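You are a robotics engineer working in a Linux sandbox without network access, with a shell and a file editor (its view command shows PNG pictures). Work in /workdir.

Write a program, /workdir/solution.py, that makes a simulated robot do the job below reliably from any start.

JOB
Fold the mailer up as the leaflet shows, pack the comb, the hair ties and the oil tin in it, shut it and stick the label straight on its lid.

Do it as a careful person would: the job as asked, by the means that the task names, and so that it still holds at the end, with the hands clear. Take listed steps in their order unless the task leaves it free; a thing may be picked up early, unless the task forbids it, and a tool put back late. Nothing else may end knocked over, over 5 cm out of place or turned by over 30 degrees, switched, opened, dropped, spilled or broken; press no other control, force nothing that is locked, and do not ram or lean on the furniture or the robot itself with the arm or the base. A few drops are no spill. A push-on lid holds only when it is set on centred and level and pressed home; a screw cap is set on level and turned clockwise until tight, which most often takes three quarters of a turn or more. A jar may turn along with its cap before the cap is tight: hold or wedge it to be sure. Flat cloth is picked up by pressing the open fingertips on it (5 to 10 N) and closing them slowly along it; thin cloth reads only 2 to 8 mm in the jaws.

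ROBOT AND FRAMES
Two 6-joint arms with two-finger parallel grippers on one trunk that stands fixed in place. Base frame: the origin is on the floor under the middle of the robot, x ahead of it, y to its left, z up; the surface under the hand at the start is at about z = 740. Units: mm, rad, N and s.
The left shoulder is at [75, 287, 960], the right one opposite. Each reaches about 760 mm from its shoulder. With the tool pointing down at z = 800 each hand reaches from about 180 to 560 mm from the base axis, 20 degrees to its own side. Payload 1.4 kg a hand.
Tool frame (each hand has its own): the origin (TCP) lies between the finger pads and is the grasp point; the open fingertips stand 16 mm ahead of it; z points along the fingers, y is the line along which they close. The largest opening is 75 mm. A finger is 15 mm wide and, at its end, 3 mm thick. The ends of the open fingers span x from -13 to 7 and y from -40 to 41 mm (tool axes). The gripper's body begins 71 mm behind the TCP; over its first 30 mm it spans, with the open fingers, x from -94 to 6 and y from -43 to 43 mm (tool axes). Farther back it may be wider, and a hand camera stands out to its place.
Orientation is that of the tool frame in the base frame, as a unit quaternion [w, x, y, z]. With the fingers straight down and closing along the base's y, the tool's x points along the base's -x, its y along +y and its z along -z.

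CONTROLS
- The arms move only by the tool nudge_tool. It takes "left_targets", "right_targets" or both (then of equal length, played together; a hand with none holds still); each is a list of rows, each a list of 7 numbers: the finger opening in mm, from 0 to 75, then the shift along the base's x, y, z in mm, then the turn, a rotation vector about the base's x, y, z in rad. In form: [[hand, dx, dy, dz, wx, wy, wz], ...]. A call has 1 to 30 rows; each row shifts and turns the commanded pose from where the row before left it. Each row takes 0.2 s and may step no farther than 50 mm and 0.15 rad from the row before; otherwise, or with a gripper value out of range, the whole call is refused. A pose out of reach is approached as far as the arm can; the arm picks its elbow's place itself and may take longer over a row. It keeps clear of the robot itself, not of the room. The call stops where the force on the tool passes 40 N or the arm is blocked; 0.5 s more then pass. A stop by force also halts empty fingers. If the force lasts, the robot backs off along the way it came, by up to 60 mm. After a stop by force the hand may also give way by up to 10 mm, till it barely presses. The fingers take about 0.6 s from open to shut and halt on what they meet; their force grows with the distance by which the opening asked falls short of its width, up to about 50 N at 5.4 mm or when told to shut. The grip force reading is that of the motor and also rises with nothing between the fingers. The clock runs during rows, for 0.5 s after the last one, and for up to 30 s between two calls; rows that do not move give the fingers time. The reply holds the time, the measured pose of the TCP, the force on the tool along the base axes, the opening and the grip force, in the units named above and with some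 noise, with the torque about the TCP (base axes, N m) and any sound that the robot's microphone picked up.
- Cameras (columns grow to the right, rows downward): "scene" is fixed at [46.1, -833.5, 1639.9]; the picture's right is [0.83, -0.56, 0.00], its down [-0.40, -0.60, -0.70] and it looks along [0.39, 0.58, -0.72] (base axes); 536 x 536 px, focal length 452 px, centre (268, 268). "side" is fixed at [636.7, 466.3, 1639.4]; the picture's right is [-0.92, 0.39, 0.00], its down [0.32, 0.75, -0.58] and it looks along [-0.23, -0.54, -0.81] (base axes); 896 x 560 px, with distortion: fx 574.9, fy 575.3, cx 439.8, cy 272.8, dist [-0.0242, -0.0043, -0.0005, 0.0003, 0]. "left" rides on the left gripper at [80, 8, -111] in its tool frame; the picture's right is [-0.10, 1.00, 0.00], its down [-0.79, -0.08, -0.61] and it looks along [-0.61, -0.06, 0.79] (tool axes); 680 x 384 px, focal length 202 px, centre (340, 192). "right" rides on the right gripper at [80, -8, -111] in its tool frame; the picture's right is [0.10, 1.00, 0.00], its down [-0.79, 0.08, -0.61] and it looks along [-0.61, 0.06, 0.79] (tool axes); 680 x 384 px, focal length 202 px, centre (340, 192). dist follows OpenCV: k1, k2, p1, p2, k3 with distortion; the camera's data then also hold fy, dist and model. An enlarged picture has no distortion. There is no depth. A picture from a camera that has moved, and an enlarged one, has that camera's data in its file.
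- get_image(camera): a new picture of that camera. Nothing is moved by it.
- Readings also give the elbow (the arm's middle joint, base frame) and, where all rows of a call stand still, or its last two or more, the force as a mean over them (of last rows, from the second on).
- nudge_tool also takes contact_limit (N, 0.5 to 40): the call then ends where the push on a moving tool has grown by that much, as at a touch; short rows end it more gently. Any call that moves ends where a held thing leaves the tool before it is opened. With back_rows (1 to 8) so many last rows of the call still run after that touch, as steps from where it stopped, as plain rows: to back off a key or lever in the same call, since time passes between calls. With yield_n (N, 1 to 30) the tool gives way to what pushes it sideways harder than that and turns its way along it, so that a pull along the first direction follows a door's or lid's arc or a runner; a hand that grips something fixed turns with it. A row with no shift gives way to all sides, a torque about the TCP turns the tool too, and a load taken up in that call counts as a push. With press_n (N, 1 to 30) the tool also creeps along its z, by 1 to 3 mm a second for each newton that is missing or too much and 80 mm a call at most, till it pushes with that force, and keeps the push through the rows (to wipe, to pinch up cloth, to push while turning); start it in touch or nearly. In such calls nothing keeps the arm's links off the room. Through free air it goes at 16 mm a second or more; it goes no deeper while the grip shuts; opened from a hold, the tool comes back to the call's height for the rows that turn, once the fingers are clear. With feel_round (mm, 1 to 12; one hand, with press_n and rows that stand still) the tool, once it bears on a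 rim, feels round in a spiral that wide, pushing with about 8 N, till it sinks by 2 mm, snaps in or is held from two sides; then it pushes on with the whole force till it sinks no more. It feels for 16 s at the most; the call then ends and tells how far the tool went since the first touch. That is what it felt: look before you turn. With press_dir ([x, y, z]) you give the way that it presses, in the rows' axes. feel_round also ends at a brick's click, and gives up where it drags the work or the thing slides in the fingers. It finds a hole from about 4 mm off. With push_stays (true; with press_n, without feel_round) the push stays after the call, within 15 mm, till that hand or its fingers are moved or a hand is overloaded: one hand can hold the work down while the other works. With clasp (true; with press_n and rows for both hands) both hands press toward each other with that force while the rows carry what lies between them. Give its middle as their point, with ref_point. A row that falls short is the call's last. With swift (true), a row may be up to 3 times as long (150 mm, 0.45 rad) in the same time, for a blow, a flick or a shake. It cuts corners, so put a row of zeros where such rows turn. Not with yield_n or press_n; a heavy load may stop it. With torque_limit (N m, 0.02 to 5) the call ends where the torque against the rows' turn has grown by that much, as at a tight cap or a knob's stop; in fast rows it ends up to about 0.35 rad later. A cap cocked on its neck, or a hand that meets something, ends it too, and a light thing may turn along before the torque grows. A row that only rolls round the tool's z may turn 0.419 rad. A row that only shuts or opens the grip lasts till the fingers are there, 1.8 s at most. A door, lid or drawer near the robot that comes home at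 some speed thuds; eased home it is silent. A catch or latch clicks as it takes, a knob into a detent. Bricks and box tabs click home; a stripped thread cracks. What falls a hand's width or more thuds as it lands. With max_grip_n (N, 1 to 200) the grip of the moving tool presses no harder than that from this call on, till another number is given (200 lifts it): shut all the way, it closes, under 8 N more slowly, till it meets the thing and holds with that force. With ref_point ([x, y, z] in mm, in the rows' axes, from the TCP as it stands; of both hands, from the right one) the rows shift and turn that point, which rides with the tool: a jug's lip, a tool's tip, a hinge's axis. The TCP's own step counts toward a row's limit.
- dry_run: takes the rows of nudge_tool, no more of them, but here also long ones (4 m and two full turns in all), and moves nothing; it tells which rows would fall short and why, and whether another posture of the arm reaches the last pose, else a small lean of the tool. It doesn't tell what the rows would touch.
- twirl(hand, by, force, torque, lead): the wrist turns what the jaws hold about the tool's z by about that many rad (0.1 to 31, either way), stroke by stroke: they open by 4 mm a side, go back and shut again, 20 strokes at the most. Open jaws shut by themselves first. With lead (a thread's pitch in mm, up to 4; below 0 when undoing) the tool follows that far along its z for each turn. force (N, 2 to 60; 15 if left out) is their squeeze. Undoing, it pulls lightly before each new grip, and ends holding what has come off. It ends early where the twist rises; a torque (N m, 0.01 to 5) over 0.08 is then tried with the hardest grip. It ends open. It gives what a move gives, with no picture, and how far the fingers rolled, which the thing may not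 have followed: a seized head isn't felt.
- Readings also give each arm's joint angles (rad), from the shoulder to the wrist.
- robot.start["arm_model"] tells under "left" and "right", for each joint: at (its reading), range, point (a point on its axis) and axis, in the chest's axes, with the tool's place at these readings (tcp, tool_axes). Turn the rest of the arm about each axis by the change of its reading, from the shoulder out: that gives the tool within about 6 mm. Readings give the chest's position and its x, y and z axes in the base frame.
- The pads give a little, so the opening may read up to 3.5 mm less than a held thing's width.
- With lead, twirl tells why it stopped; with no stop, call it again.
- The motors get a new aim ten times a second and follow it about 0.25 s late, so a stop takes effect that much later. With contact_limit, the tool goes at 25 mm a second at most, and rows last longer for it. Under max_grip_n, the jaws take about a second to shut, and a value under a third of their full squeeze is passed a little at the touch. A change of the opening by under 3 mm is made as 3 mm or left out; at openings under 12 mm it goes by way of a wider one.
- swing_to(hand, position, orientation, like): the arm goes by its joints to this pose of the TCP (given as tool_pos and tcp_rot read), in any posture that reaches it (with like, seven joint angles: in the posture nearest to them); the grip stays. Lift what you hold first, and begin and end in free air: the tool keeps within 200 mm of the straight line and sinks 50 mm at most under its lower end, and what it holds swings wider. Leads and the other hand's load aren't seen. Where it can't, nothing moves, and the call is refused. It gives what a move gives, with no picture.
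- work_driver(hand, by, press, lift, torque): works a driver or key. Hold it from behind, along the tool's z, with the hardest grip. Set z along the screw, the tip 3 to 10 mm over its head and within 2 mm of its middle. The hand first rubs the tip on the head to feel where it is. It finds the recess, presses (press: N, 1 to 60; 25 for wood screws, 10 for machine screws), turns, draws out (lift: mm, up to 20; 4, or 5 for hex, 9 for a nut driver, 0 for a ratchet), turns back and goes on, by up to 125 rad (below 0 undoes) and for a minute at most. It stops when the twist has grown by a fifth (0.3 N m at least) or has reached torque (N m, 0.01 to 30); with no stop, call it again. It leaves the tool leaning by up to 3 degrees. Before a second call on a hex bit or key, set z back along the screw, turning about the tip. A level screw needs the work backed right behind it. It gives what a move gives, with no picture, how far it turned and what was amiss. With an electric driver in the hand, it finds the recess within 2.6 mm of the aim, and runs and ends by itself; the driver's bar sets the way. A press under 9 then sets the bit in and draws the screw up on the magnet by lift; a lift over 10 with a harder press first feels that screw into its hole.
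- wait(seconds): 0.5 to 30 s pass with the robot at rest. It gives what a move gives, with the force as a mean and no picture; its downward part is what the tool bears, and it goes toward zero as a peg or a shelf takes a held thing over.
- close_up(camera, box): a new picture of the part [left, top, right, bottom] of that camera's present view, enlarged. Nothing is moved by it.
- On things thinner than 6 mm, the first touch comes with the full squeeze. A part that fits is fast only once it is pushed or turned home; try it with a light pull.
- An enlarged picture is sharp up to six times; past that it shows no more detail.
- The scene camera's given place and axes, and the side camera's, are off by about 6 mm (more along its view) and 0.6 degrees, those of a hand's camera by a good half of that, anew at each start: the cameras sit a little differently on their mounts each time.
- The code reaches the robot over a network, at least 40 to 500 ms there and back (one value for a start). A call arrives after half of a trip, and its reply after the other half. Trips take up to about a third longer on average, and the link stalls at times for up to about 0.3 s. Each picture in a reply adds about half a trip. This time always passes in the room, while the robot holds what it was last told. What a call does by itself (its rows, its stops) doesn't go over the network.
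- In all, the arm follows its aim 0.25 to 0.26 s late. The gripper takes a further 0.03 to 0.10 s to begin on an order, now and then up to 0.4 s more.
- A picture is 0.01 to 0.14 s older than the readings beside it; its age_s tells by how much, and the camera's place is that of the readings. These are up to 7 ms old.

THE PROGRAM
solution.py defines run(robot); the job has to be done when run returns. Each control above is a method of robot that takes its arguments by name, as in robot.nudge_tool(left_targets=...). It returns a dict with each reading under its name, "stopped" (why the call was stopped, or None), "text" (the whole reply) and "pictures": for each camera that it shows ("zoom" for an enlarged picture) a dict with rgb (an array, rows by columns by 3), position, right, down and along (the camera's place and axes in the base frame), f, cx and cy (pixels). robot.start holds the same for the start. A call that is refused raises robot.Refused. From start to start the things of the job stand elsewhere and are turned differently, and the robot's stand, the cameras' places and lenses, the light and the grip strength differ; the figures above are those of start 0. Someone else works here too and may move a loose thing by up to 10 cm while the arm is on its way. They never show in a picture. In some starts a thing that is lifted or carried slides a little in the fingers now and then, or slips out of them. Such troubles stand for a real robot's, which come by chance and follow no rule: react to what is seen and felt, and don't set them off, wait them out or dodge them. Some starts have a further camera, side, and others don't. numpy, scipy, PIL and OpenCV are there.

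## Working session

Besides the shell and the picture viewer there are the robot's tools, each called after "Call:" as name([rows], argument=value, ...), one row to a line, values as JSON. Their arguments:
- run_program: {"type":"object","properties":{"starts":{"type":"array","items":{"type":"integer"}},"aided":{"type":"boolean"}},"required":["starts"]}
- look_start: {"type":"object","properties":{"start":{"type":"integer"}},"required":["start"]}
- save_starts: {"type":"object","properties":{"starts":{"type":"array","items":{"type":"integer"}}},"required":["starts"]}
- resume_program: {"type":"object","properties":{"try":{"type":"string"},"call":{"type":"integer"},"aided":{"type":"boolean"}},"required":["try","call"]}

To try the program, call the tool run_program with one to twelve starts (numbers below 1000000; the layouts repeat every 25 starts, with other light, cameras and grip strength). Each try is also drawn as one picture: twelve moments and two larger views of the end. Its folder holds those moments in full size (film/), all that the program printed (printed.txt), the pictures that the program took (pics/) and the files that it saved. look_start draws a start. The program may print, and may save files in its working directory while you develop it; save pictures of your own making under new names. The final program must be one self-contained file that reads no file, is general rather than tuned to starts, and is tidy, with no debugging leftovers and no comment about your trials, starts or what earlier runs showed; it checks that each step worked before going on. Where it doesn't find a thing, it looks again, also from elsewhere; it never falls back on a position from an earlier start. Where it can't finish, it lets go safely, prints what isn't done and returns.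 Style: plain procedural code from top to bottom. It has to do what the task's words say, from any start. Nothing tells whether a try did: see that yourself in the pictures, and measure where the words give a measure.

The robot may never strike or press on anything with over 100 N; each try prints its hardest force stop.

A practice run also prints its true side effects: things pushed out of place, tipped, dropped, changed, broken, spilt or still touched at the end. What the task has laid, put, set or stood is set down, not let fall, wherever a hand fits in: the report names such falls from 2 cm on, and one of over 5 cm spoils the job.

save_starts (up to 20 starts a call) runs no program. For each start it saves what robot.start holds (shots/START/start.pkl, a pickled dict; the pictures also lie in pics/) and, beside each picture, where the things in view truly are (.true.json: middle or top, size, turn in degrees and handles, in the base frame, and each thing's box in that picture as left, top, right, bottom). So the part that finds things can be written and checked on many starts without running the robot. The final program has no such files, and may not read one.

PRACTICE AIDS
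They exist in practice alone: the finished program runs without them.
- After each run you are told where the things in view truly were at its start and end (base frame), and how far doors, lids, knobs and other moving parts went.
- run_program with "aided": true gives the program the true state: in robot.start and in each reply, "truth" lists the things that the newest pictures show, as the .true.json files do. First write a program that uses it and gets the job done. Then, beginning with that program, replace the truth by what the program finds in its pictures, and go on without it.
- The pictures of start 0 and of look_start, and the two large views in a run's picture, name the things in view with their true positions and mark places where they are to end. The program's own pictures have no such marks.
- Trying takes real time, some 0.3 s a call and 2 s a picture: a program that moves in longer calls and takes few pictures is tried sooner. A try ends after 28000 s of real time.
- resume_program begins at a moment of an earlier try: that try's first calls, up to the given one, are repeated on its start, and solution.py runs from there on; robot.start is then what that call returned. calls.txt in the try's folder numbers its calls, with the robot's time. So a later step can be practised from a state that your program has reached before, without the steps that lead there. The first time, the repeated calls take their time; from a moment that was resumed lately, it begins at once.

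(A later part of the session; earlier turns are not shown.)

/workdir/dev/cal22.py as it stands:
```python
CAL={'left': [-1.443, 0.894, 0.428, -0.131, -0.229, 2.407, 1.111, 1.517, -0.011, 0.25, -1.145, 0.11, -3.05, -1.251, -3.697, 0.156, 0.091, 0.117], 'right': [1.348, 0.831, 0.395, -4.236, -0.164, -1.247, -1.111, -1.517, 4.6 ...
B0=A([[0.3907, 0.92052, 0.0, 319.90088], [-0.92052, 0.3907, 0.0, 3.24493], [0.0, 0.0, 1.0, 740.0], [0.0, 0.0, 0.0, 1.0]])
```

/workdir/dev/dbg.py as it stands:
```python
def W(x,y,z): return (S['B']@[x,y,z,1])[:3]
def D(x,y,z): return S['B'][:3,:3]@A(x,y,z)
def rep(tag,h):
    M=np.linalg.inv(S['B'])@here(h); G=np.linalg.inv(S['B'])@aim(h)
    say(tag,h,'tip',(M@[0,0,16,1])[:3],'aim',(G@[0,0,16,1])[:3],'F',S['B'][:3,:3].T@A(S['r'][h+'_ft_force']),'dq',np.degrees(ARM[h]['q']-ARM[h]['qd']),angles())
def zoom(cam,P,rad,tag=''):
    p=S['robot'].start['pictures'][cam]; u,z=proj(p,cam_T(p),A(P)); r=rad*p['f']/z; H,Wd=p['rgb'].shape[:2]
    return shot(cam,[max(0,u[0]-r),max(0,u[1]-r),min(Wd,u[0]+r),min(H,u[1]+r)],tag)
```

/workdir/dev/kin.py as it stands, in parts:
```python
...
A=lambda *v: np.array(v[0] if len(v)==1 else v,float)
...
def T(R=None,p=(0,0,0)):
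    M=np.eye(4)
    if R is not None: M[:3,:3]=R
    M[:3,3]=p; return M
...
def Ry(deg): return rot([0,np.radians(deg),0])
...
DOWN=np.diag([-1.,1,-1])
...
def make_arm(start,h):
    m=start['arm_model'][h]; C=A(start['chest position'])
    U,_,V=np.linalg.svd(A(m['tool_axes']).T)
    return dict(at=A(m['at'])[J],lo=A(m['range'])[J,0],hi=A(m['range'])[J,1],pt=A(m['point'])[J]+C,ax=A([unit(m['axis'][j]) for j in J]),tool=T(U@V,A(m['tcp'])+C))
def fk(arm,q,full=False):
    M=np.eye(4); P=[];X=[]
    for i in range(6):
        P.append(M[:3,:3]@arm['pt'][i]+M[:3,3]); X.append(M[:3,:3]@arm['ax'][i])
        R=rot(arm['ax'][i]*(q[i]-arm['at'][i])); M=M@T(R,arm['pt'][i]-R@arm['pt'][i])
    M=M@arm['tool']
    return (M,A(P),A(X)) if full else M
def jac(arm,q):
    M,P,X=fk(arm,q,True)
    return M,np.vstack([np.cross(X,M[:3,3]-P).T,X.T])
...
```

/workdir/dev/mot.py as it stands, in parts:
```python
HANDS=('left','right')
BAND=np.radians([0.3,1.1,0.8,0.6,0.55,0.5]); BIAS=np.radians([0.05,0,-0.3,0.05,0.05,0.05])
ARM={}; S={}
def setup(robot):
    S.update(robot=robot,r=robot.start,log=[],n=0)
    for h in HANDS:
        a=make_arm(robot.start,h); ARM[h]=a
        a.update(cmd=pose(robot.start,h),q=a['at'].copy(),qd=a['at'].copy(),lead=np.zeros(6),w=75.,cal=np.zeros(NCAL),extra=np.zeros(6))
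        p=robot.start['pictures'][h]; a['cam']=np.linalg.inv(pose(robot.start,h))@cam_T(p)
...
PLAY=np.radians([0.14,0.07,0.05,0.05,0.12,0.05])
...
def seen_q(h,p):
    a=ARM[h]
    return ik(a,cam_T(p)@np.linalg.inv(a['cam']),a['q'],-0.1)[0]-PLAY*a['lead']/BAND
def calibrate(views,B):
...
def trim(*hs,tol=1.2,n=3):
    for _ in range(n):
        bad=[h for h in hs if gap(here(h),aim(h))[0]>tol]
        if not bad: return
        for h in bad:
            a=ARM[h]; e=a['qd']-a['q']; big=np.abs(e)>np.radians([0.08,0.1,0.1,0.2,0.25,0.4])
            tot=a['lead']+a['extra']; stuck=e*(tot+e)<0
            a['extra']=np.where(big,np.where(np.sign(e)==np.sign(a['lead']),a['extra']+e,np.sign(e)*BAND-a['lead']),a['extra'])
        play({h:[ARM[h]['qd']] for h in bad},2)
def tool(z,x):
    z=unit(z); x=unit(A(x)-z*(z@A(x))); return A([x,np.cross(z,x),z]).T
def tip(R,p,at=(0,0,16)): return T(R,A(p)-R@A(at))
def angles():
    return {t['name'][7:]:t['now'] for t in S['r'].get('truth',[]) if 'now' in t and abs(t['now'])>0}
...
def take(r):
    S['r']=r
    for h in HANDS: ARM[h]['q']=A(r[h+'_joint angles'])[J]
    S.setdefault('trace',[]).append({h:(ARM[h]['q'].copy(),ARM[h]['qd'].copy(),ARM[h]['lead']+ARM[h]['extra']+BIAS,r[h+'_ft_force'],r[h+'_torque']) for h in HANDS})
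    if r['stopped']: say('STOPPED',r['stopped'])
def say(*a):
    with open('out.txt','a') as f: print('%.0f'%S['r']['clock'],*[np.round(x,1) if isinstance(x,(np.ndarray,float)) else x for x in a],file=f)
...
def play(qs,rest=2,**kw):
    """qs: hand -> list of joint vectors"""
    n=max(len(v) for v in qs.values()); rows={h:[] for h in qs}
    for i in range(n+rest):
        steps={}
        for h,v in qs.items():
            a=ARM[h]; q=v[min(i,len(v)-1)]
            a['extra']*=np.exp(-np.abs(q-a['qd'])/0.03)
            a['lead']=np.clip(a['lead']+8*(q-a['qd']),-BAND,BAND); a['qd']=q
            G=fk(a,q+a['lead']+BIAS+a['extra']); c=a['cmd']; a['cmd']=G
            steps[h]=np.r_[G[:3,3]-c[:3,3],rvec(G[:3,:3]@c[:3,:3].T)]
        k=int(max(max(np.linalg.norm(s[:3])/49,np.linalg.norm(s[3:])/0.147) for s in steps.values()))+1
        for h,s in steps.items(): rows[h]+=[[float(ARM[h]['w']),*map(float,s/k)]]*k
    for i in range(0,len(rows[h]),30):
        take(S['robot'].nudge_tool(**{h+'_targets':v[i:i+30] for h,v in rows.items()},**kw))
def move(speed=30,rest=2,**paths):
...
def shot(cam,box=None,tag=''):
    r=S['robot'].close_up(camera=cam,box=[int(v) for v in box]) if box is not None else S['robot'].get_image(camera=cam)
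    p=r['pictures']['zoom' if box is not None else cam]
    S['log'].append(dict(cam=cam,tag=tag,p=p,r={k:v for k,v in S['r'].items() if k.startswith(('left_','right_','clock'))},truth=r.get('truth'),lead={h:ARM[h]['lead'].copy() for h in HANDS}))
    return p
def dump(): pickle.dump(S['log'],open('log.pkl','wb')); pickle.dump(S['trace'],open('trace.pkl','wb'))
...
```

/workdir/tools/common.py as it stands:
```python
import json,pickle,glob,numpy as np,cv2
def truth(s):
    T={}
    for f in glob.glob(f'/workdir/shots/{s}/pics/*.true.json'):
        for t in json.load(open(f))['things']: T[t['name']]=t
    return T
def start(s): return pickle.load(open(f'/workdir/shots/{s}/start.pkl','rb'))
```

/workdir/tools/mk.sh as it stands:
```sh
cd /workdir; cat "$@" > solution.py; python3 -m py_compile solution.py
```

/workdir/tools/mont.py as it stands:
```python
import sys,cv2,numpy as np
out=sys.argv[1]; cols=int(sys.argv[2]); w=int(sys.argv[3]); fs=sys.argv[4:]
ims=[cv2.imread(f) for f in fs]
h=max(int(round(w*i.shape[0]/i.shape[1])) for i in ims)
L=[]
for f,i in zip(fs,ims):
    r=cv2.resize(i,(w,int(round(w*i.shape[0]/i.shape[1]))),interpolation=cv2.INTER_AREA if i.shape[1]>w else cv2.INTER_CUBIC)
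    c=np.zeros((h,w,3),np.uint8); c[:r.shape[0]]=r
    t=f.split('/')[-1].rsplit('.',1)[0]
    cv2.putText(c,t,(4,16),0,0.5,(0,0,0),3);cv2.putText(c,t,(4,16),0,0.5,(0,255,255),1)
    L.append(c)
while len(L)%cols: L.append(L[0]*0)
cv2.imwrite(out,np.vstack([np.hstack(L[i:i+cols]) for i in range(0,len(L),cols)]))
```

Call:
run_program(starts=[22], aided=true)

```text
start 22: the program ran to its end; ended at 82 s after 54 calls; force stops 0; side effects: kit box is still touched; picture: runs/010_start22/film.png
truly, at the start (base frame, mm): mailer middle [313.0, -4.0, 741.0], turned -68.0 degrees; comb middle [619.0, 320.0, 748.0], turned 14.0 degrees; mailer inside top [317.0, -2.0, 743.0], turned -68.0 degrees; hair ties middle [435.0, 397.0, 748.0], turned 43.0 degrees; oil tin middle [360.0, 240.0, 749.0], turned -49.0 degrees; label middle [412.0, -304.0, 815.0], turned -96.0 degrees; mailer front wall middle [228.0, -37.0, 741.0], turned to 0.0 degrees (shut 90.0, open 0.0); mailer left inner wall middle [239.0, 184.0, 741.0], turned to 0.0 degrees (shut 90.0, open 0.0); mailer left back ear middle [352.0, 142.0, 741.0], turned to 0.0 degrees (shut 90.0, open 0.0); mailer left wall top middle [252.0, 152.0, 741.0], turned to 0.0 degrees (shut 90.0, open 0.0); mailer right front ear middle [274.0, -149.0, 741.0], turned to -0.0 degrees (shut 90.0, open 0.0); mailer left outer wall middle [265.0, 118.0, 741.0], turned to -0.0 degrees (shut 90.0, open 0.0); mailer left front ear middle [185.0, 76.0, 741.0], turned to -0.0 degrees (shut 90.0, open 0.0); mailer right outer wall middle [362.0, -125.0, 741.0], turned to -0.0 degrees (shut 90.0, open 0.0); mailer left lid wing middle [442.0, 167.0, 741.0], turned to 0.0 degrees (shut 90.0, open 0.0); mailer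 back wall middle [399.0, 30.0, 741.0], turned to -0.0 degrees (shut 90.0, open 0.0)
truly, at the end (base frame, mm): mailer middle [313.0, -4.0, 741.0], turned -68.0 degrees; comb middle [619.0, 320.0, 748.0], turned 14.0 degrees; mailer inside top [317.0, -2.0, 743.0], turned -68.0 degrees; hair ties middle [435.0, 397.0, 748.0], turned 43.0 degrees; oil tin middle [360.0, 240.0, 749.0], turned -49.0 degrees; label middle [412.0, -304.0, 815.0], turned -96.0 degrees; mailer right back ear middle [442.0, -83.0, 742.0], turned to 0.0 degrees (shut 90.0, open 0.0); mailer back wall middle [398.0, 30.0, 741.0], turned to 0.0 degrees (shut 90.0, open 0.0); mailer right wall top middle [375.0, -159.0, 742.0], turned to -0.0 degrees (shut 90.0, open 0.0); mailer right outer wall middle [362.0, -125.0, 741.0], turned to 0.0 degrees (shut 90.0, open 0.0); mailer right inner wall middle [388.0, -191.0, 742.0], turned to -0.0 degrees (shut 90.0, open 0.0); mailer right lid wing middle [523.0, -40.0, 742.0], turned to -0.0 degrees (shut 90.0, open 0.0); mailer front wall middle [228.0, -37.0, 741.0], turned to 0.0 degrees (shut 90.0, open 0.0); mailer left outer wall middle [265.0, 118.0, 741.0], turned to 0.0 degrees (shut 90.0, open 0.0); mailer left back ear middle [352.0, 142.0, 741.0], turned to 0.0 degrees (shut 90.0, open 0.0); mailer left wall top middle [252.0, 152.0, 742.0], turned to -0.0 degrees (shut 90.0, open 0.0)
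truly, parts that move: mailer front wall turns from 90 (shut) to 0 (open) degrees: 0 at the start, 0 to 0 on the way, 0 at the end; mailer left inner wall turns from 90 (shut) to 0 (open) degrees: 0 at the start, 0 to 0 on the way, 0 at the end; mailer left back ear turns from 90 (shut) to 0 (open) degrees: 0 at the start, 0 to 0 on the way, 0 at the end; mailer left wall top turns from 90 (shut) to 0 (open) degrees: 0 at the start, 0 to 0 on the way, -0 at the end; mailer right front ear turns from 90 (shut) to 0 (open) degrees: -0 at the start, -0 to -0 on the way, -0 at the end; mailer left outer wall turns from 90 (shut) to 0 (open) degrees: -0 at the start, -0 to -0 on the way, 0 at the end; mailer left front ear turns from 90 (shut) to 0 (open) degrees: -0 at the start, -0 to -0 on the way, -0 at the end; mailer right outer wall turns from 90 (shut) to 0 (open) degrees: -0 at the start, -0 to -0 on the way, 0 at the end
```

```bash
cd /workdir; d=$(ls -d runs/* | tail -1); cat $d/out.txt;  python3 tools/mont.py view/a.png 4 350 $d/pics/*zoom.png
```

```text
7 hold left tip [-18.5  17.3   1.3] aim [-20.1  20.  -14. ] F [-1.4  0.   9.5] dq [ 0.3 -2.  -0.3  2.2 -0.2  0.3] {}
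7 variant 40 15
15 down right tip [136.   91.7  13.7] aim [138.7  84.9   4.2] F [0.4 1.2 0.7] dq [ 0.4 -1.1 -0.5 -0.1  0.1  0.2] {}
17 push right tip [125.5  90.6  13.5] aim [126.6  84.9   4.2] F [-0.5  1.8 -0.2] dq [ 0.2 -1.  -0.5  0.2  0.1  0.2] {}
19 lift right tip [124.6  87.8  14.3] aim [125.7  85.    8.2] F [-0.6 -1.7 -1.1] dq [ 0.2 -0.5 -0.6  0.6  0.1  0. ] {}
21 lift right tip [124.6  90.   16.2] aim [125.7  85.   12.2] F [ 0.4  1.5 -0.8] dq [ 0.2 -0.1 -0.9  0.2  0.1  0. ] {}
23 lift right tip [124.6  88.7  17.3] aim [125.7  85.   16.2] F [-0.2  0.6 -1. ] dq [ 0.2  0.2 -0.7 -0.   0.1  0.1] {}
24 lift right tip [123.2  86.   20.2] aim [123.7  85.   21.2] F [-0.1 -0.8 -1.7] dq [ 0.1  0.5 -0.8  0.4  0.1 -0.1] {}
26 variant 40 0
34 down right tip [138.7  81.8   4.3] aim [138.   84.9  -1. ] F [ 0.5 -0.6  1.5] dq [-0.  -1.   0.9  0.5  0.1  0.1] {}
36 push right tip [127.5  81.    4.4] aim [125.9  84.9  -1. ] F [ 0.2 -3.3  0.7] dq [-0.1 -1.3  1.3  0.3  0.1 -0.2] {}
38 lift right tip [124.8  86.2  10.5] aim [125.  85.   3.] F [ 0.2 -2.6 -0.9] dq [-0.  -0.9 -0.   0.6 -0.1  0.1] {}
40 lift right tip [125.4  84.5  10.8] aim [125.  85.   7.] F [ 0.2 -1.3 -0.4] dq [-0.  -0.5  0.1  0.4  0.1  0.1] {}
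42 lift right tip [125.5  83.4  11.5] aim [125.  85.  11.] F [ 0.9 -0.4 -1.5] dq [-0.  -0.2  0.3  0.1  0.1  0.1] {}
43 lift right tip [123.2  81.8  14. ] aim [123.  85.  16.] F [-0.  -1.1 -1.3] dq [0.  0.2 0.2 0.3 0.1 0.2] {}
46 variant 40 30
52 down right tip [136.6  84.   10.6] aim [140.7  84.9   9. ] F [ 0.2 -0.1  2.8] dq [ 0.5  0.3 -0.7  0.9 -0.2  0. ] {}
54 push right tip [133.3  85.6  10.8] aim [128.6  84.9   9. ] F [3.5 4.2 1.3] dq [-0.5  0.2 -0.8  0.9  0.1 -0.2] {}
56 lift right tip [130.7  84.3  11.6] aim [127.7  85.   13. ] F [ 2.8  3.8 -0.6] dq [-0.3  0.4 -0.6  0.6  0.3 -0.2] {}
57 lift right tip [130.7  84.4  12.6] aim [127.7  85.   17. ] F [ 2.3  0.9 -1. ] dq [-0.2  0.9 -0.7  0.4  0.3 -0.2] {}
59 lift right tip [125.7  83.   17.8] aim [127.7  85.   21. ] F [ 0.7  1.  -2. ] dq [ 0.2  0.8 -0.6  0.6 -0.1  0.1] {}
60 lift right tip [124.8  82.5  20.7] aim [125.7  85.   26. ] F [ 1.   1.  -1.7] dq [ 0.1  1.  -0.6  0.5 -0.  -0.2] {}
63 variant 0 0
71 down right tip [160.5  86.3   6.2] aim [160.5  84.9  -1. ] F [-0.3  1.1  0. ] dq [ 0.  -1.1  0.3  0.3  0.1 -0.1] {}
73 push right tip [147.5  86.8   7. ] aim [148.4  84.9  -1. ] F [ 1.2 -5.3  1. ] dq [ 0.1 -1.  -0.1  0.6  0.1  0. ] {}
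75 lift right tip [146.4  86.1   8.6] aim [147.5  85.    3. ] F [ 0.6 -0.5 -0.5] dq [ 0.1 -0.7 -0.   0.4  0.   0.2] {}
77 lift right tip [146.4  85.7  10.1] aim [147.5  85.    7. ] F [ 0.3 -0.6 -0.5] dq [ 0.1 -0.4  0.   0.1  0.   0.2] {}
78 lift right tip [146.5  84.4  10.3] aim [147.5  85.   11. ] F [ 0.2  0.4 -1.5] dq [ 0.1 -0.   0.2 -0.2  0.   0.2] {}
80 lift right tip [145.1  83.4  14.1] aim [145.5  85.   16. ] F [-0.5 -0.7 -0.8] dq [ 0.1 -0.   0.6 -0.4  0.   0.1] {}
```

View /workdir/view/a.png

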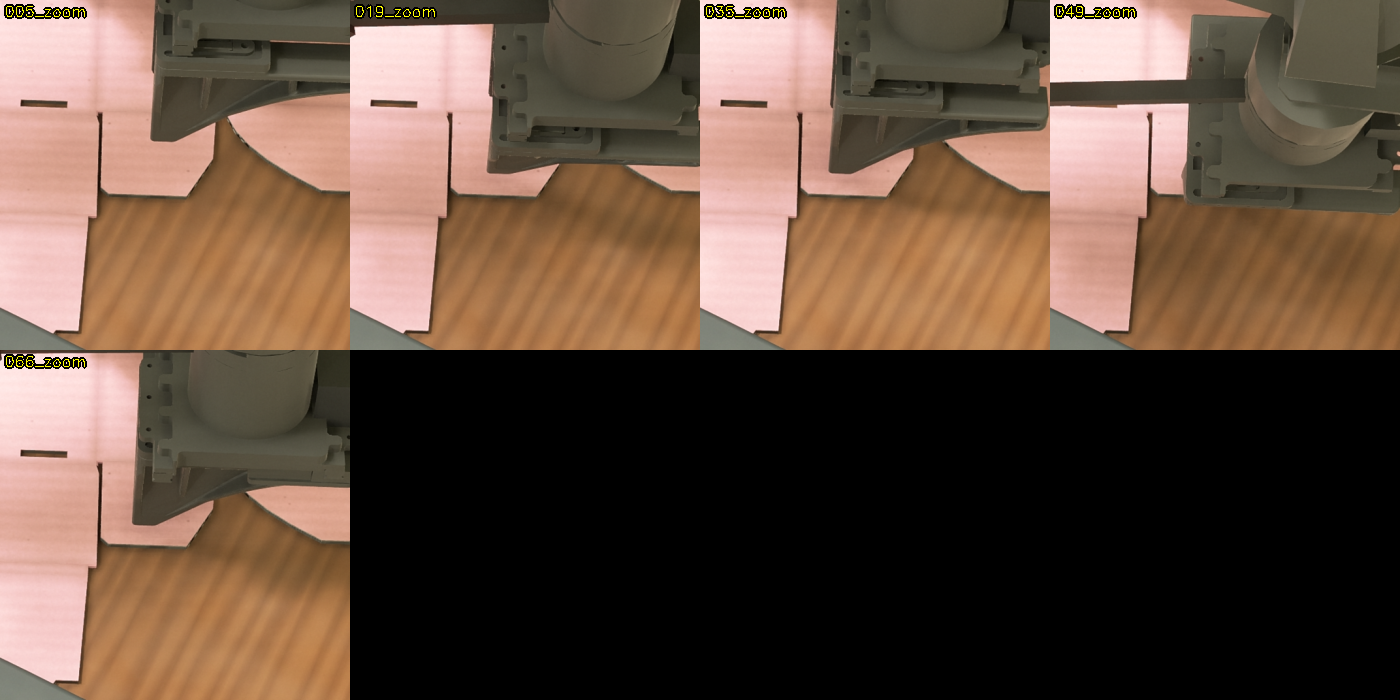

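```bash
cd /workdir; cat > dev/e6.py <<'E'
def run(robot):
    setup(robot); out=[]
    for R,p in [(DOWN,(240,330,980)),(DOWN,(330,200,900)),(DOWN,(420,200,900)),(DOWN,(500,200,900)),(Ry(-30)@DOWN,(520,200,920)),(Ry(-60)@DOWN,(680,220,980)),(Ry(-60)@DOWN,(500,220,980))]:
        M=np.diag([1,-1,1.]); move(left=T(R,p),right=T(M@R@M,M@A(p)))
        q0={h:ARM[h]['qd'].copy() for h in HANDS}; d=np.radians([3,-3,3,-3,3,3])
        for k in (1,2,1,0,-1,0):
            play({h:[ARM[h]['qd']+(q0[h]+k*d-ARM[h]['qd'])*(i+1)/3 for i in range(3)] for h in HANDS},4)
            for h in HANDS: a=ARM[h]; out.append((h,a['q'].copy(),a['qd']+a['lead']+BIAS,np.sign(a['lead']),S['r'][h+'_ft_force'],S['r'][h+'_torque']))
    pickle.dump(out,open('fr.pkl','wb'))
E
sh tools/mk.sh dev/kin.py dev/vis0.py dev/mot.py dev/e6.py
```

```text
(no output)
```

Call:
run_program(starts=[22,6])

```text
start 22: the program ran to its end; ended at 104 s after 49 calls; force stops 0; side effects: none; picture: runs/011_start22/film.png
truly, at the start (base frame, mm): mailer middle [313.0, -4.0, 741.0], turned -68.0 degrees; comb middle [619.0, 320.0, 748.0], turned 14.0 degrees; mailer inside top [317.0, -2.0, 743.0], turned -68.0 degrees; hair ties middle [435.0, 397.0, 748.0], turned 43.0 degrees; oil tin middle [360.0, 240.0, 749.0], turned -49.0 degrees; label middle [412.0, -304.0, 815.0], turned -96.0 degrees; mailer front wall middle [228.0, -37.0, 741.0], turned to 0.0 degrees (shut 90.0, open 0.0); mailer left inner wall middle [239.0, 184.0, 741.0], turned to 0.0 degrees (shut 90.0, open 0.0); mailer left back ear middle [352.0, 142.0, 741.0], turned to 0.0 degrees (shut 90.0, open 0.0); mailer left wall top middle [252.0, 152.0, 741.0], turned to 0.0 degrees (shut 90.0, open 0.0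); mailer right front ear middle [274.0, -149.0, 741.0], turned to -0.0 degrees (shut 90.0, open 0.0); mailer left outer wall middle [265.0, 118.0, 741.0], turned to -0.0 degrees (shut 90.0, open 0.0); mailer left front ear middle [185.0, 76.0, 741.0], turned to -0.0 degrees (shut 90.0, open 0.0); mailer right outer wall middle [362.0, -125.0, 741.0], turned to -0.0 degrees (shut 90.0, open 0.0); mailer left lid wing middle [442.0, 167.0, 741.0], turned to 0.0 degrees (shut 90.0, open 0.0); mailer back wall middle [399.0, 30.0, 741.0], turned to -0.0 degrees (shut 90.0, open 0.0)
truly, at the end (base frame, mm): mailer middle [313.0, -4.0, 741.0], turned -68.0 degrees; comb middle [619.0, 320.0, 748.0], turned 14.0 degrees; mailer inside top [317.0, -2.0, 743.0], turned -68.0 degrees; hair ties middle [435.0, 397.0, 748.0], turned 43.0 degrees; oil tin middle [360.0, 240.0, 749.0], turned -49.0 degrees; label middle [412.0, -304.0, 815.0], turned -96.0 degrees; label feeder middle [454.0, -308.0, 777.0], turned -96.0 degrees; mailer left lid wing middle [442.0, 167.0, 741.0], turned to 0.0 degrees (shut 90.0, open 0.0); leaflet middle [682.0, -284.0, 873.0], turned -95.0 degrees; mailer right inner wall middle [388.0, -191.0, 741.0], turned to 0.0 degrees (shut 90.0, open 0.0); mailer tuck flap middle [562.0, 95.0, 741.0], turned to -0.0 degrees (shut 90.0, open 0.0); mailer right wall top middle [375.0, -159.0, 741.0], turned to 0.0 degrees (shut 90.0, open 0.0); mailer lid middle [482.0, 63.0, 741.0], turned to -0.0 degrees (shut 90.0, open 0.0); mailer left back ear middle [352.0, 142.0, 741.0], turned to 0.0 degrees (shut 90.0, open 0.0); mailer right back ear middle [442.0, -83.0, 741.0], turned to 0.0 degrees (shut 90.0, open 0.0); mailer right outer wall middle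 [362.0, -125.0, 741.0], turned to -0.0 degrees (shut 90.0, open 0.0)
truly, parts that move: mailer front wall turns from 90 (shut) to 0 (open) degrees: 0 at the start, 0 to 0 on the way, 0 at the end; mailer left inner wall turns from 90 (shut) to 0 (open) degrees: 0 at the start, 0 to 0 on the way, 0 at the end; mailer left back ear turns from 90 (shut) to 0 (open) degrees: 0 at the start, 0 to 0 on the way, 0 at the end; mailer left wall top turns from 90 (shut) to 0 (open) degrees: 0 at the start, 0 to 0 on the way, 0 at the end; mailer right front ear turns from 90 (shut) to 0 (open) degrees: -0 at the start, -0 to -0 on the way, -0 at the end; mailer left outer wall turns from 90 (shut) to 0 (open) degrees: -0 at the start, -0 to -0 on the way, -0 at the end; mailer left front ear turns from 90 (shut) to 0 (open) degrees: -0 at the start, -0 to -0 on the way, -0 at the end; mailer right outer wall turns from 90 (shut) to 0 (open) degrees: -0 at the start, -0 to -0 on the way, -0 at the end

start 6: the program ran to its end; ended at 109 s after 49 calls; force stops 0; side effects: none; picture: runs/011_start6/film.png
truly, at the start (base frame, mm): mailer middle [291.0, -47.0, 741.0], turned -75.0 degrees; comb middle [561.0, 274.0, 748.0], turned 129.0 degrees; mailer inside top [295.0, -46.0, 743.0], turned -75.0 degrees; hair ties middle [353.0, 330.0, 748.0], turned -87.0 degrees; oil tin middle [438.0, 227.0, 749.0], turned -38.0 degrees; label middle [375.0, -365.0, 815.0], turned -63.0 degrees; mailer right outer wall middle [325.0, -174.0, 741.0], turned to -0.0 degrees (shut 90.0, open 0.0); mailer back wall middle [380.0, -23.0, 741.0], turned to -0.0 degrees (shut 90.0, open 0.0); mailer front wall middle [203.0, -71.0, 741.0], turned to 0.0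 degrees (shut 90.0, open 0.0); mailer right wall top middle [335.0, -208.0, 741.0], turned to 0.0 degrees (shut 90.0, open 0.0); mailer right back ear middle [410.0, -141.0, 741.0], turned to 0.0 degrees (shut 90.0, open 0.0); mailer right front ear middle [236.0, -188.0, 741.0], turned to -0.0 degrees (shut 90.0, open 0.0); mailer right inner wall middle [344.0, -242.0, 741.0], turned to 0.0 degrees (shut 90.0, open 0.0); mailer left wall top middle [248.0, 114.0, 741.0], turned to 0.0 degrees (shut 90.0, open 0.0); mailer left inner wall middle [239.0, 148.0, 741.0], turned to 0.0 degrees (shut 90.0, open 0.0); mailer left back ear middle [347.0, 93.0, 741.0], turned to 0.0 degrees (shut 90.0, open 0.0)
truly, at the end (base frame, mm): mailer middle [291.0, -47.0, 741.0], turned -75.0 degrees; comb middle [561.0, 274.0, 748.0], turned 129.0 degrees; mailer inside top [295.0, -46.0, 743.0], turned -75.0 degrees; hair ties middle [353.0, 330.0, 748.0], turned -87.0 degrees; oil tin middle [438.0, 227.0, 749.0], turned -38.0 degrees; label middle [375.0, -365.0, 815.0], turned -63.0 degrees; label feeder middle [413.0, -346.0, 777.0], turned -63.0 degrees; mailer left lid wing middle [438.0, 107.0, 741.0], turned to 0.0 degrees (shut 90.0, open 0.0); mailer right lid wing middle [496.0, -107.0, 741.0], turned to 0.0 degrees (shut 90.0, open 0.0); mailer right back ear middle [410.0, -141.0, 741.0], turned to 0.0 degrees (shut 90.0, open 0.0); leaflet middle [676.0, -353.0, 873.0], turned -84.0 degrees; mailer right inner wall middle [344.0, -242.0, 741.0], turned to 0.0 degrees (shut 90.0, open 0.0); mailer right wall top middle [335.0, -208.0, 741.0], turned to 0.0 degrees (shut 90.0, open 0.0); mailer right outer wall middle [325.0, -174.0, 741.0], turned to -0.0 degrees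 (shut 90.0, open 0.0); mailer left back ear middle [347.0, 93.0, 741.0], turned to 0.0 degrees (shut 90.0, open 0.0); mailer tuck flap middle [550.0, 22.0, 741.0], turned to -0.0 degrees (shut 90.0, open 0.0)
truly, parts that move: mailer right outer wall turns from 90 (shut) to 0 (open) degrees: -0 at the start, -0 to -0 on the way, -0 at the end; mailer back wall turns from 90 (shut) to 0 (open) degrees: -0 at the start, -0 to -0 on the way, -0 at the end; mailer front wall turns from 90 (shut) to 0 (open) degrees: 0 at the start, 0 to 0 on the way, 0 at the end; mailer right wall top turns from 90 (shut) to 0 (open) degrees: 0 at the start, 0 to 0 on the way, 0 at the end; mailer right back ear turns from 90 (shut) to 0 (open) degrees: 0 at the start, 0 to 0 on the way, 0 at the end; mailer right front ear turns from 90 (shut) to 0 (open) degrees: -0 at the start, -0 to -0 on the way, -0 at the end; mailer right inner wall turns from 90 (shut) to 0 (open) degrees: 0 at the start, 0 to 0 on the way, 0 at the end; mailer left wall top turns from 90 (shut) to 0 (open) degrees: 0 at the start, 0 to 0 on the way, 0 at the end
```

```bash
cd /workdir; cat > /tmp/a.py <<'E'
import sys; sys.path[:0]=['tools','dev']
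from common import *
exec(open('dev/kin.py').read())
np.set_printoptions(suppress=True,linewidth=200,precision=2)
def grav(arm,q):
    M,P,X=fk(arm,q,True)
    pts=[(1,(P[1]+P[2])/2,1.5),(2,(P[2]+P[3])/2,1.0),(3,(P[3]+P[4])/2,0.45),(4,P[5],0.4),(5,(M@[-35,0,-100,1])[:3],0.7)]
    return A([sum(X[j]@np.cross(p-P[j],[0,0,-9.81*m])/1000 for k,p,m in pts if k>=j) for j in range(6)])
for d in sorted(glob.glob('runs/*/fr.pkl')):
    S=start(int(d.split('start')[1].split('/')[0])); out=pickle.load(open(d,'rb'))
    for h in('left','right'):
        arm=make_arm(S,h); O=[o for o in out if o[0]==h]
        G=A([grav(arm,o[1]) for o in O]); E=np.degrees(A([o[2]-o[1] for o in O])); Sg=A([o[3] for o in O])
        Tau=A([jac(arm,o[1])[1].T@np.r_[A(o[4])/1000,o[5]] for o in O])
        print(d,h,'g range',G.min(0),G.max(0))
        for j in range(6):
            X=np.c_[Sg[:,j],Sg[:,j]*abs(G[:,j]),np.ones(len(O)),G[:,j]]
            c=np.linalg.solve(X.T@X+np.diag([0,.3,0,.3]),X.T@E[:,j]); k=np.polyfit(np.radians(E[:,j]),Tau[:,j],1)
            print('  j',j+1,c,'res',round(np.std(X@c-E[:,j]),2),'kp',k)
E
python3 /tmp/a.py
```

```text
runs/011_start22/fr.pkl left g range [ 0.    2.88  4.78 -0.07 -0.09 -0.  ] [ 0.   12.41  6.45  1.41  0.05  0.01]
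  j 1 [0.32 0.   0.1  0.  ] res 0.09 kp [-16.37   0.05]
  j 2 [ 0.39  0.09 -0.26  0.02] res 0.23 kp [15.16  0.09]
  j 3 [ 0.42  0.1  -0.68  0.06] res 0.45 kp [-47.42  -0.23]
  j 4 [ 0.6   0.25  0.16 -0.12] res 0.31 kp [41.99 -0.07]
  j 5 [ 0.55  0.09  0.06 -0.34] res 0.16 kp [ 2.39 -0.02]
  j 6 [0.62 0.   0.04 0.  ] res 0.13 kp [-2.07  0.01]
runs/011_start22/fr.pkl right g range [ 0.    2.86  4.78 -0.07 -0.09 -0.  ] [ 0.   12.4   6.46  1.41  0.05  0.01]
  j 1 [0.3  0.   0.14 0.  ] res 0.1 kp [-16.93   0.09]
  j 2 [ 0.26  0.12 -0.25  0.01] res 0.22 kp [15.21  0.15]
  j 3 [ 1.55 -0.08 -0.86  0.11] res 0.43 kp [-47.84  -0.11]
  j 4 [0.85 0.15 0.03 0.05] res 0.3 kp [40.58  0.02]
  j 5 [ 0.55 -0.11  0.09 -0.24] res 0.16 kp [ 0.88 -0.03]
  j 6 [0.52 0.   0.09 0.  ] res 0.12 kp [0.54 0.  ]
runs/011_start6/fr.pkl left g range [ 0.    2.87  4.78 -0.07 -0.09 -0.  ] [ 0.   12.4   6.45  1.41  0.05  0.01]
  j 1 [0.44 0.   0.1  0.  ] res 0.13 kp [-12.84  -0.01]
  j 2 [ 0.36  0.1  -0.35  0.03] res 0.34 kp [12.45  0.1 ]
  j 3 [ 0.3   0.12  0.14 -0.07] res 0.48 kp [-47.05  -0.12]
  j 4 [ 0.68  0.32  0.01 -0.  ] res 0.39 kp [36.73  0.03]
  j 5 [ 0.54  0.01  0.14 -0.23] res 0.14 kp [3.07 0.  ]
  j 6 [ 0.68  0.01  0.13 -0.  ] res 0.13 kp [-2.36  0.01]
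runs/011_start6/fr.pkl right g range [ 0.    2.85  4.79 -0.06 -0.09 -0.  ] [ 0.   12.42  6.46  1.41  0.05  0.01]
  j 1 [0.29 0.   0.1  0.  ] res 0.09 kp [-4.95  0.01]
  j 2 [ 0.19  0.12 -0.33  0.04] res 0.24 kp [9.97 0.04]
  j 3 [ 0.14  0.15 -0.3  -0.01] res 0.38 kp [-44.72  -0.22]
  j 4 [0.87 0.28 0.12 0.03] res 0.34 kp [29.57 -0.04]
  j 5 [ 0.64 -0.07  0.1  -0.22] res 0.16 kp [ 0.13 -0.01]
  j 6 [ 0.64 -0.01  0.13  0.  ] res 0.12 kp [-1.62  0.01]
```

```bash
cd /workdir
python3 - <<'E'
s=open('dev/mot.py').read()
s=s.replace("BAND=np.radians([0.3,1.1,0.8,0.6,0.55,0.5]); BIAS=np.radians([0.05,0,-0.3,0.05,0.05,0.05])","""BIAS=np.radians([0.1,-0.1,-0.25,0.05,0.08,0.08])
def band(a,q):
    M,P,X=fk(a,q,True)
    mass=[(1,(P[1]+P[2])/2,1.5),(2,(P[2]+P[3])/2,1.0),(3,(P[3]+P[4])/2,0.45),(4,P[5],0.4),(5,(M@[-35,0,-100,1])[:3],0.7)]
    load=A([abs(sum(m*(X[j,1]*(p-P[j])[0]-X[j,0]*(p-P[j])[1]) for k,p,m in mass if k>=j)) for j in range(6)])*0.00981
    return np.radians(A(0.3,0.3,0.35,0.72,0.55,0.55)+A(0,0.11,0.11,0.22,0.1,0)*load)""")
s=s.replace("-PLAY*a['lead']/BAND","-PLAY*a['lead']")
s=s.replace("""            a['lead']=np.clip(a['lead']+8*(q-a['qd']),-BAND,BAND); a['qd']=q
            G=fk(a,q+a['lead']+BIAS+a['extra'])""","""            b=band(a,q); a['lead']=np.clip(a['lead']+8*(q-a['qd'])/b,-1,1); a['qd']=q
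            G=fk(a,q+a['lead']*b+BIAS+a['extra'])""")
s=s.replace("""            tot=a['lead']+a['extra']; stuck=e*(tot+e)<0
            a['extra']=np.where(big,np.where(np.sign(e)==np.sign(a['lead']),a['extra']+e,np.sign(e)*BAND-a['lead']),a['extra'])""","""            same=e*a['lead']>0
            a['extra']=np.where(big,np.where(same,a['extra']+0.8*e,0),a['extra']); a['lead']=np.where(big,np.sign(e),a['lead'])""")
s=s.replace("ARM[h]['lead']+ARM[h]['extra']+BIAS","ARM[h]['lead'].copy(),ARM[h]['extra'].copy()")
open('dev/mot.py','w').write(s)
E
cat > dev/e5.py <<'E'
def run(robot):
    setup(robot); S['B']=B0
    for h in HANDS: ARM[h]['cal']=A(CAL[h]); ARM[h]['w']=0
    Rl=tool((0,0,-1),(-1,0.6,0))
    ARM['right']['w']=40
    move(left=tip(Rl,W(-20,20,40)),right=tip(tool((0,0,-1),D(0,-1,0)),W(140,90,60)),rest=4)
    move(speed=10,left=tip(Rl,W(-20,20,8))); move(speed=5,left=tip(Rl,W(-20,20,-20))); rep('hold','left')
    for w,tilt in ((40,15),(40,0),(40,30),(0,0),(0,-15)):
        R=tool(D(-np.sin(np.radians(tilt)),0,-np.cos(np.radians(tilt))),D(0,-1,0))
        sg=np.sign(R[:,1]@D(1,0,0)); at=(0,sg*w/2 if w else -sg*2.5,16); ARM['right']['w']=w; S['at']=at
        say('variant',w,tilt)
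        P=lambda x,z: tip(R,W(x,85,z),at)
        move(speed=10,right=P(160,20)); rep('above','right')
        move(speed=8,right=P(158,-5)); rep('down','right')
        move(speed=3,right=P(140,-5)); rep('push','right')
        if tilt==15: shot('right',(280,120,400,220))
        for x,z in ((141,1),(142,5),(143,10),(143,16)):
            move(speed=2,right=P(x,z)); rep('lift','right')
        if angles().get('right back ear',0)>5: break
        move(speed=10,right=P(160,20))
    else: dump(); return
    for x,z in ((130,20),(120,25),(110,30),(100,35),(90,35),(80,30),(70,25)):
        move(speed=5,right=P(x,z)); rep('bend','right')
        move(speed=10,right=P(155,z)); rep('free','right')
        zoom('scene',W(140,90,0),90)
        move(speed=10,right=P(155,10));  move(speed=10,right=P(135,12))
    dump()
E
sed -i "s/(M@\[0,0,16,1\])\[:3\],'aim',(G@\[0,0,16,1\])\[:3\]/(M@[*S.get('at',(0,0,16)),1])[:3],'aim',(G@[*S.get('at',(0,0,16)),1])[:3]/" dev/dbg.py
sh tools/mk.sh dev/kin.py dev/vis0.py dev/mot.py dev/cal22.py dev/dbg.py dev/e5.py
```

```text
(no output)
```

Call:
run_program(starts=[22], aided=true)

```text
start 22: the program ran to its end; ended at 85 s after 44 calls; force stops 0; side effects: kit box is still touched; picture: runs/012_start22/film.png
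truly, at the start (base frame, mm): mailer middle [313.0, -4.0, 741.0], turned -68.0 degrees; comb middle [619.0, 320.0, 748.0], turned 14.0 degrees; mailer inside top [317.0, -2.0, 743.0], turned -68.0 degrees; hair ties middle [435.0, 397.0, 748.0], turned 43.0 degrees; oil tin middle [360.0, 240.0, 749.0], turned -49.0 degrees; label middle [412.0, -304.0, 815.0], turned -96.0 degrees; mailer front wall middle [228.0, -37.0, 741.0], turned to 0.0 degrees (shut 90.0, open 0.0); mailer left inner wall middle [239.0, 184.0, 741.0], turned to 0.0 degrees (shut 90.0, open 0.0); mailer left back ear middle [352.0, 142.0, 741.0], turned to 0.0 degrees (shut 90.0, open 0.0); mailer left wall top middle [252.0, 152.0, 741.0], turned to 0.0 degrees (shut 90.0, open 0.0); mailer right front ear middle [274.0, -149.0, 741.0], turned to -0.0 degrees (shut 90.0, open 0.0); mailer left outer wall middle [265.0, 118.0, 741.0], turned to -0.0 degrees (shut 90.0, open 0.0); mailer left front ear middle [185.0, 76.0, 741.0], turned to -0.0 degrees (shut 90.0, open 0.0); mailer right outer wall middle [362.0, -125.0, 741.0], turned to -0.0 degrees (shut 90.0, open 0.0); mailer left lid wing middle [442.0, 167.0, 741.0], turned to 0.0 degrees (shut 90.0, open 0.0); mailer back wall middle [399.0, 30.0, 741.0], turned to -0.0 degrees (shut 90.0, open 0.0)
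truly, at the end (base frame, mm): mailer middle [313.0, -4.0, 741.0], turned -68.0 degrees; comb middle [619.0, 320.0, 748.0], turned 14.0 degrees; mailer inside top [317.0, -2.0, 743.0], turned -68.0 degrees; hair ties middle [435.0, 397.0, 748.0], turned 43.0 degrees; oil tin middle [360.0, 240.0, 749.0], turned -49.0 degrees; label middle [412.0, -304.0, 815.0], turned -96.0 degrees; mailer right back ear middle [442.0, -83.0, 742.0], turned to 0.4 degrees (shut 90.0, open 0.0); mailer back wall middle [398.0, 30.0, 741.0], turned to 0.0 degrees (shut 90.0, open 0.0); mailer right wall top middle [375.0, -159.0, 742.0], turned to -0.0 degrees (shut 90.0, open 0.0); mailer right outer wall middle [362.0, -125.0, 741.0], turned to 0.0 degrees (shut 90.0, open 0.0); mailer right inner wall middle [388.0, -191.0, 742.0], turned to -0.0 degrees (shut 90.0, open 0.0); mailer right lid wing middle [523.0, -40.0, 742.0], turned to 0.0 degrees (shut 90.0, open 0.0); mailer front wall middle [228.0, -37.0, 741.0], turned to 0.0 degrees (shut 90.0, open 0.0); mailer left outer wall middle [265.0, 118.0, 741.0], turned to 0.0 degrees (shut 90.0, open 0.0); mailer left back ear middle [352.0, 142.0, 741.0], turned to 0.0 degrees (shut 90.0, open 0.0); mailer left wall top middle [252.0, 152.0, 742.0], turned to -0.0 degrees (shut 90.0, open 0.0)
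truly, parts that move: mailer front wall turns from 90 (shut) to 0 (open) degrees: 0 at the start, 0 to 0 on the way, 0 at the end; mailer left inner wall turns from 90 (shut) to 0 (open) degrees: 0 at the start, 0 to 0 on the way, 0 at the end; mailer left back ear turns from 90 (shut) to 0 (open) degrees: 0 at the start, 0 to 0 on the way, 0 at the end; mailer left wall top turns from 90 (shut) to 0 (open) degrees: 0 at the start, 0 to 0 on the way, -0 at the end; mailer right front ear turns from 90 (shut) to 0 (open) degrees: -0 at the start, -0 to -0 on the way, -0 at the end; mailer left outer wall turns from 90 (shut) to 0 (open) degrees: -0 at the start, -0 to -0 on the way, 0 at the end; mailer left front ear turns from 90 (shut) to 0 (open) degrees: -0 at the start, -0 to -0 on the way, -0 at the end; mailer right outer wall turns from 90 (shut) to 0 (open) degrees: -0 at the start, -0 to -0 on the way, 0 at the end
```

```bash
cd /workdir; d=$(ls -d runs/* | tail -1); cat $d/out.txt;  python3 tools/mont.py view/a.png 4 350 $d/pics/*zoom.png
```

```text
8 hold left tip [-18.7  17.2   0.8] aim [-20.1  20.1 -20. ] F [-2.1  0.  12.2] dq [ 0.3 -2.6 -0.6  3.3 -0.2  0.2] {}
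8 variant 40 15
10 above right tip [160.8  83.9  18.4] aim [160.  85.  20.] F [0.1 0.1 1.6] dq [ 0.   0.2  0.1 -0.   0.4  0. ] {}
12 down right tip [157.7  83.   -0.9] aim [158.   84.9  -5. ] F [ 1.2 -0.3  6. ] dq [ 0.1 -0.2 -0.6  1.3  0.2  0.1] {}
14 push right tip [156.3  83.2  -0.3] aim [139.9  84.9  -5. ] F [3.9 2.4 5.7] dq [-1.2 -0.3 -0.7  1.8  2.  -0.6] {}
16 lift right tip [148.9  83.1   0.8] aim [141.  85.   1.] F [ 1.2 -1.  -1.1] dq [-0.5  0.4 -0.7  1.2  1.1 -0.4] {'right back ear': 0.1}
18 lift right tip [147.2  84.5   4.7] aim [142.  85.   5.] F [-0.  -0.5 -2. ] dq [-0.5  0.5 -0.9  1.   0.4 -0.3] {'right back ear': 1.2}
20 lift right tip [146.5  85.1  10.1] aim [143.  85.  10.] F [-0.2 -0.8 -1.2] dq [-0.4  0.5 -0.9  0.9  0.2 -0.3] {'right back ear': 1.2}
22 lift right tip [146.   85.1  16.4] aim [143.  85.  16.] F [ 1.  -0.7 -1.5] dq [-0.3  0.4 -0.8  0.8  0.2 -0.3] {'right back ear': 1.2}
23 variant 40 0
25 above right tip [158.8  83.1  19.9] aim [160.  85.  20.] F [-0.  -5.   0.9] dq [ 0.2 -0.1  0.3  0.1  0.2  0.3] {'right back ear': 1.2}
27 down right tip [158.   82.6   1.8] aim [158.   84.9  -5. ] F [ 1.1 -2.6  5.2] dq [ 0.1 -0.9  0.2  1.   0.2  0.2] {}
30 push right tip [152.5  83.6   3.9] aim [139.9  84.9  -5. ] F [ 3.3 -4.8  4.8] dq [-0.6 -0.3 -1.1  2.4  2.3 -0.5] {}
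32 lift right tip [149.2  83.7   4.3] aim [141.  85.   1.] F [ 0.  -1.4 -1.4] dq [-0.6  0.2 -0.9  1.5  0.9 -0.4] {}
33 lift right tip [149.   85.9   8.5] aim [142.  85.   5.] F [-0.3  1.3 -1.7] dq [-0.5 -0.  -0.7  0.9  0.9 -0.4] {}
35 lift right tip [148.8  87.5  12.8] aim [143.  85.  10.] F [-0.4  1.1 -2.1] dq [-0.4 -0.1 -0.5  0.3  0.9 -0.2] {}
37 lift right tip [148.8  87.2  16.1] aim [143.  85.  16.] F [ 0.2 -0.2 -1.3] dq [-0.4  0.1 -0.2 -0.2  0.9 -0.2] {}
38 variant 40 30
41 above right tip [161.   83.8  16.8] aim [160.  85.  20.] F [-2.2 -3.1  0. ] dq [ 0.   0.5 -0.3  0.2  0.4 -0.1] {}
43 down right tip [158.   83.3   0.5] aim [158.   84.9  -5. ] F [ 2.4 -1.1  5.4] dq [ 0.1 -0.6 -0.1  1.1  0.2  0.3] {}
46 push right tip [147.9  87.9   1.5] aim [139.9  84.9  -5. ] F [4.1 5.3 0.9] dq [-0.8 -0.7 -0.4  0.6  0.6 -0.1] {}
48 lift right tip [148.8  88.4   2.5] aim [141.  85.   1.] F [ 0.7  1.7 -1.3] dq [-0.7 -0.1 -0.5  0.   0.6 -0.1] {}
50 lift right tip [148.8  88.9   5.9] aim [142.  85.   5.] F [ 0.6  2.5 -0.6] dq [-0.6 -0.2 -0.2 -0.4  0.6  0. ] {}
51 lift right tip [148.7  86.9   8.9] aim [143.  85.  10.] F [-0.4  0.6 -1.1] dq [-0.5  0.  -0.  -0.4  0.6  0.1] {}
53 lift right tip [148.5  85.8  15.2] aim [143.  85.  16.] F [ 1.   1.5 -2.2] dq [-0.5 -0.1  0.2 -0.3  0.6  0.1] {}
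55 variant 0 0
58 above right tip [158.4  85.5  20. ] aim [160.1  85.   20. ] F [ 0.3 -0.4 -0.6] dq [ 0.2 -0.2  0.3 -0.4 -0.1 -0. ] {}
59 down right tip [159.2  83.1  -1. ] aim [158.   84.9  -5. ] F [ 0.9 -0.3  5.7] dq [-0.1 -0.7  0.4  0.5  0.2  0.1] {}
62 push right tip [156.8  82.3  -1.3] aim [139.9  84.9  -5. ] F [ 3.2 -3.   3.7] dq [-1.  -0.6  0.4  0.8  2.6 -0.8] {}
64 lift right tip [149.9  83.    0.4] aim [141.  85.   1.] F [ 0.1 -0.5 -2.4] dq [-0.3 -0.1  0.3  0.2  1.9 -0.4] {'right back ear': 0.8}
66 lift right tip [149.9  83.    3.2] aim [142.  85.   5.] F [ 1.6  0.4 -0.7] dq [-0.2  0.1  0.4  0.   1.8 -0.3] {'right back ear': 3.4}
67 lift right tip [148.1  84.1   8.9] aim [143.  85.  10.] F [-1.  -0.8 -1.9] dq [-0.2 -0.   0.4 -0.2  1.  -0.1] {'right back ear': 0.5}
69 lift right tip [147.2  83.7  14.8] aim [143.  85.  16.] F [ 0.4 -0.8 -1.5] dq [-0.1 -0.   0.4 -0.1  1.  -0.1] {'right back ear': 0.5}
71 variant 0 -15
73 above right tip [158.5  83.5  18.5] aim [160.  85.  20.] F [ 1.5 -4.7  1.1] dq [ 0.2  0.   0.3 -0.1 -0.1 -0. ] {'right back ear': 0.5}
75 down right tip [158.   83.5  -1.2] aim [158.1  84.9  -5. ] F [ 0.3 -0.7  5.3] dq [ 0.  -0.8  0.7  0.1 -0.  -0. ] {'right back ear': 0.5}
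77 push right tip [156.7  83.1  -1.1] aim [139.9  84.9  -5. ] F [ 3.1 -4.6  1.8] dq [-1.8 -0.6  0.5  0.6  0.7 -0.8] {'right back ear': 0.5}
78 lift right tip [156.7  83.1  -1.1] aim [141.  85.   1.] F [ 2.6 -3.9  2.2] dq [-1.6  0.1  0.6 -0.2  0.7 -0.7] {'right back ear': 0.5}
80 lift right tip [156.8  82.4  -1.4] aim [142.  85.   5.] F [ 2.3 -1.2  0.9] dq [-1.5  0.5  0.8 -0.6  0.6 -0.6] {'right back ear': 0.4}
82 lift right tip [156.8  82.4  -1.4] aim [143.  85.  10.] F [ 1.9 -0.8  1.9] dq [-1.4  1.1  0.9 -1.3  0.6 -0.5] {'right back ear': 0.4}
83 lift right tip [157.7  82.6  -0.5] aim [143.  85.  16.] F [ 0.2 -0.2  0.5] dq [-1.5  1.6  1.1 -2.1  0.6 -0.6] {'right back ear': 0.4}
```

```bash
cd /workdir; python3 - <<'E'
s=open('dev/e5.py').read()
s=s.replace("move(speed=3,right=P(140,-5)); rep('push','right')","move(speed=4,right=P(122,-2)); rep('push','right')")
s=s.replace("((141,1),(142,5),(143,10),(143,16))","((122,2),(123,6),(125,10),(130,15))")
s=s.replace("((40,15),(40,0),(40,30),(0,0),(0,-15))","((40,15),(0,5),(40,30),(40,5))")
s=s.replace("move(speed=10,right=P(160,20))\n    else","move(speed=10,right=P(160,25))\n    else")
s=s.replace("if tilt==15: shot('right',(280,120,400,220))","")
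open('dev/e5.py','w').write(s)
E
sh tools/mk.sh dev/kin.py dev/vis0.py dev/mot.py dev/cal22.py dev/dbg.py dev/e5.py
```

```text
(no output)
```

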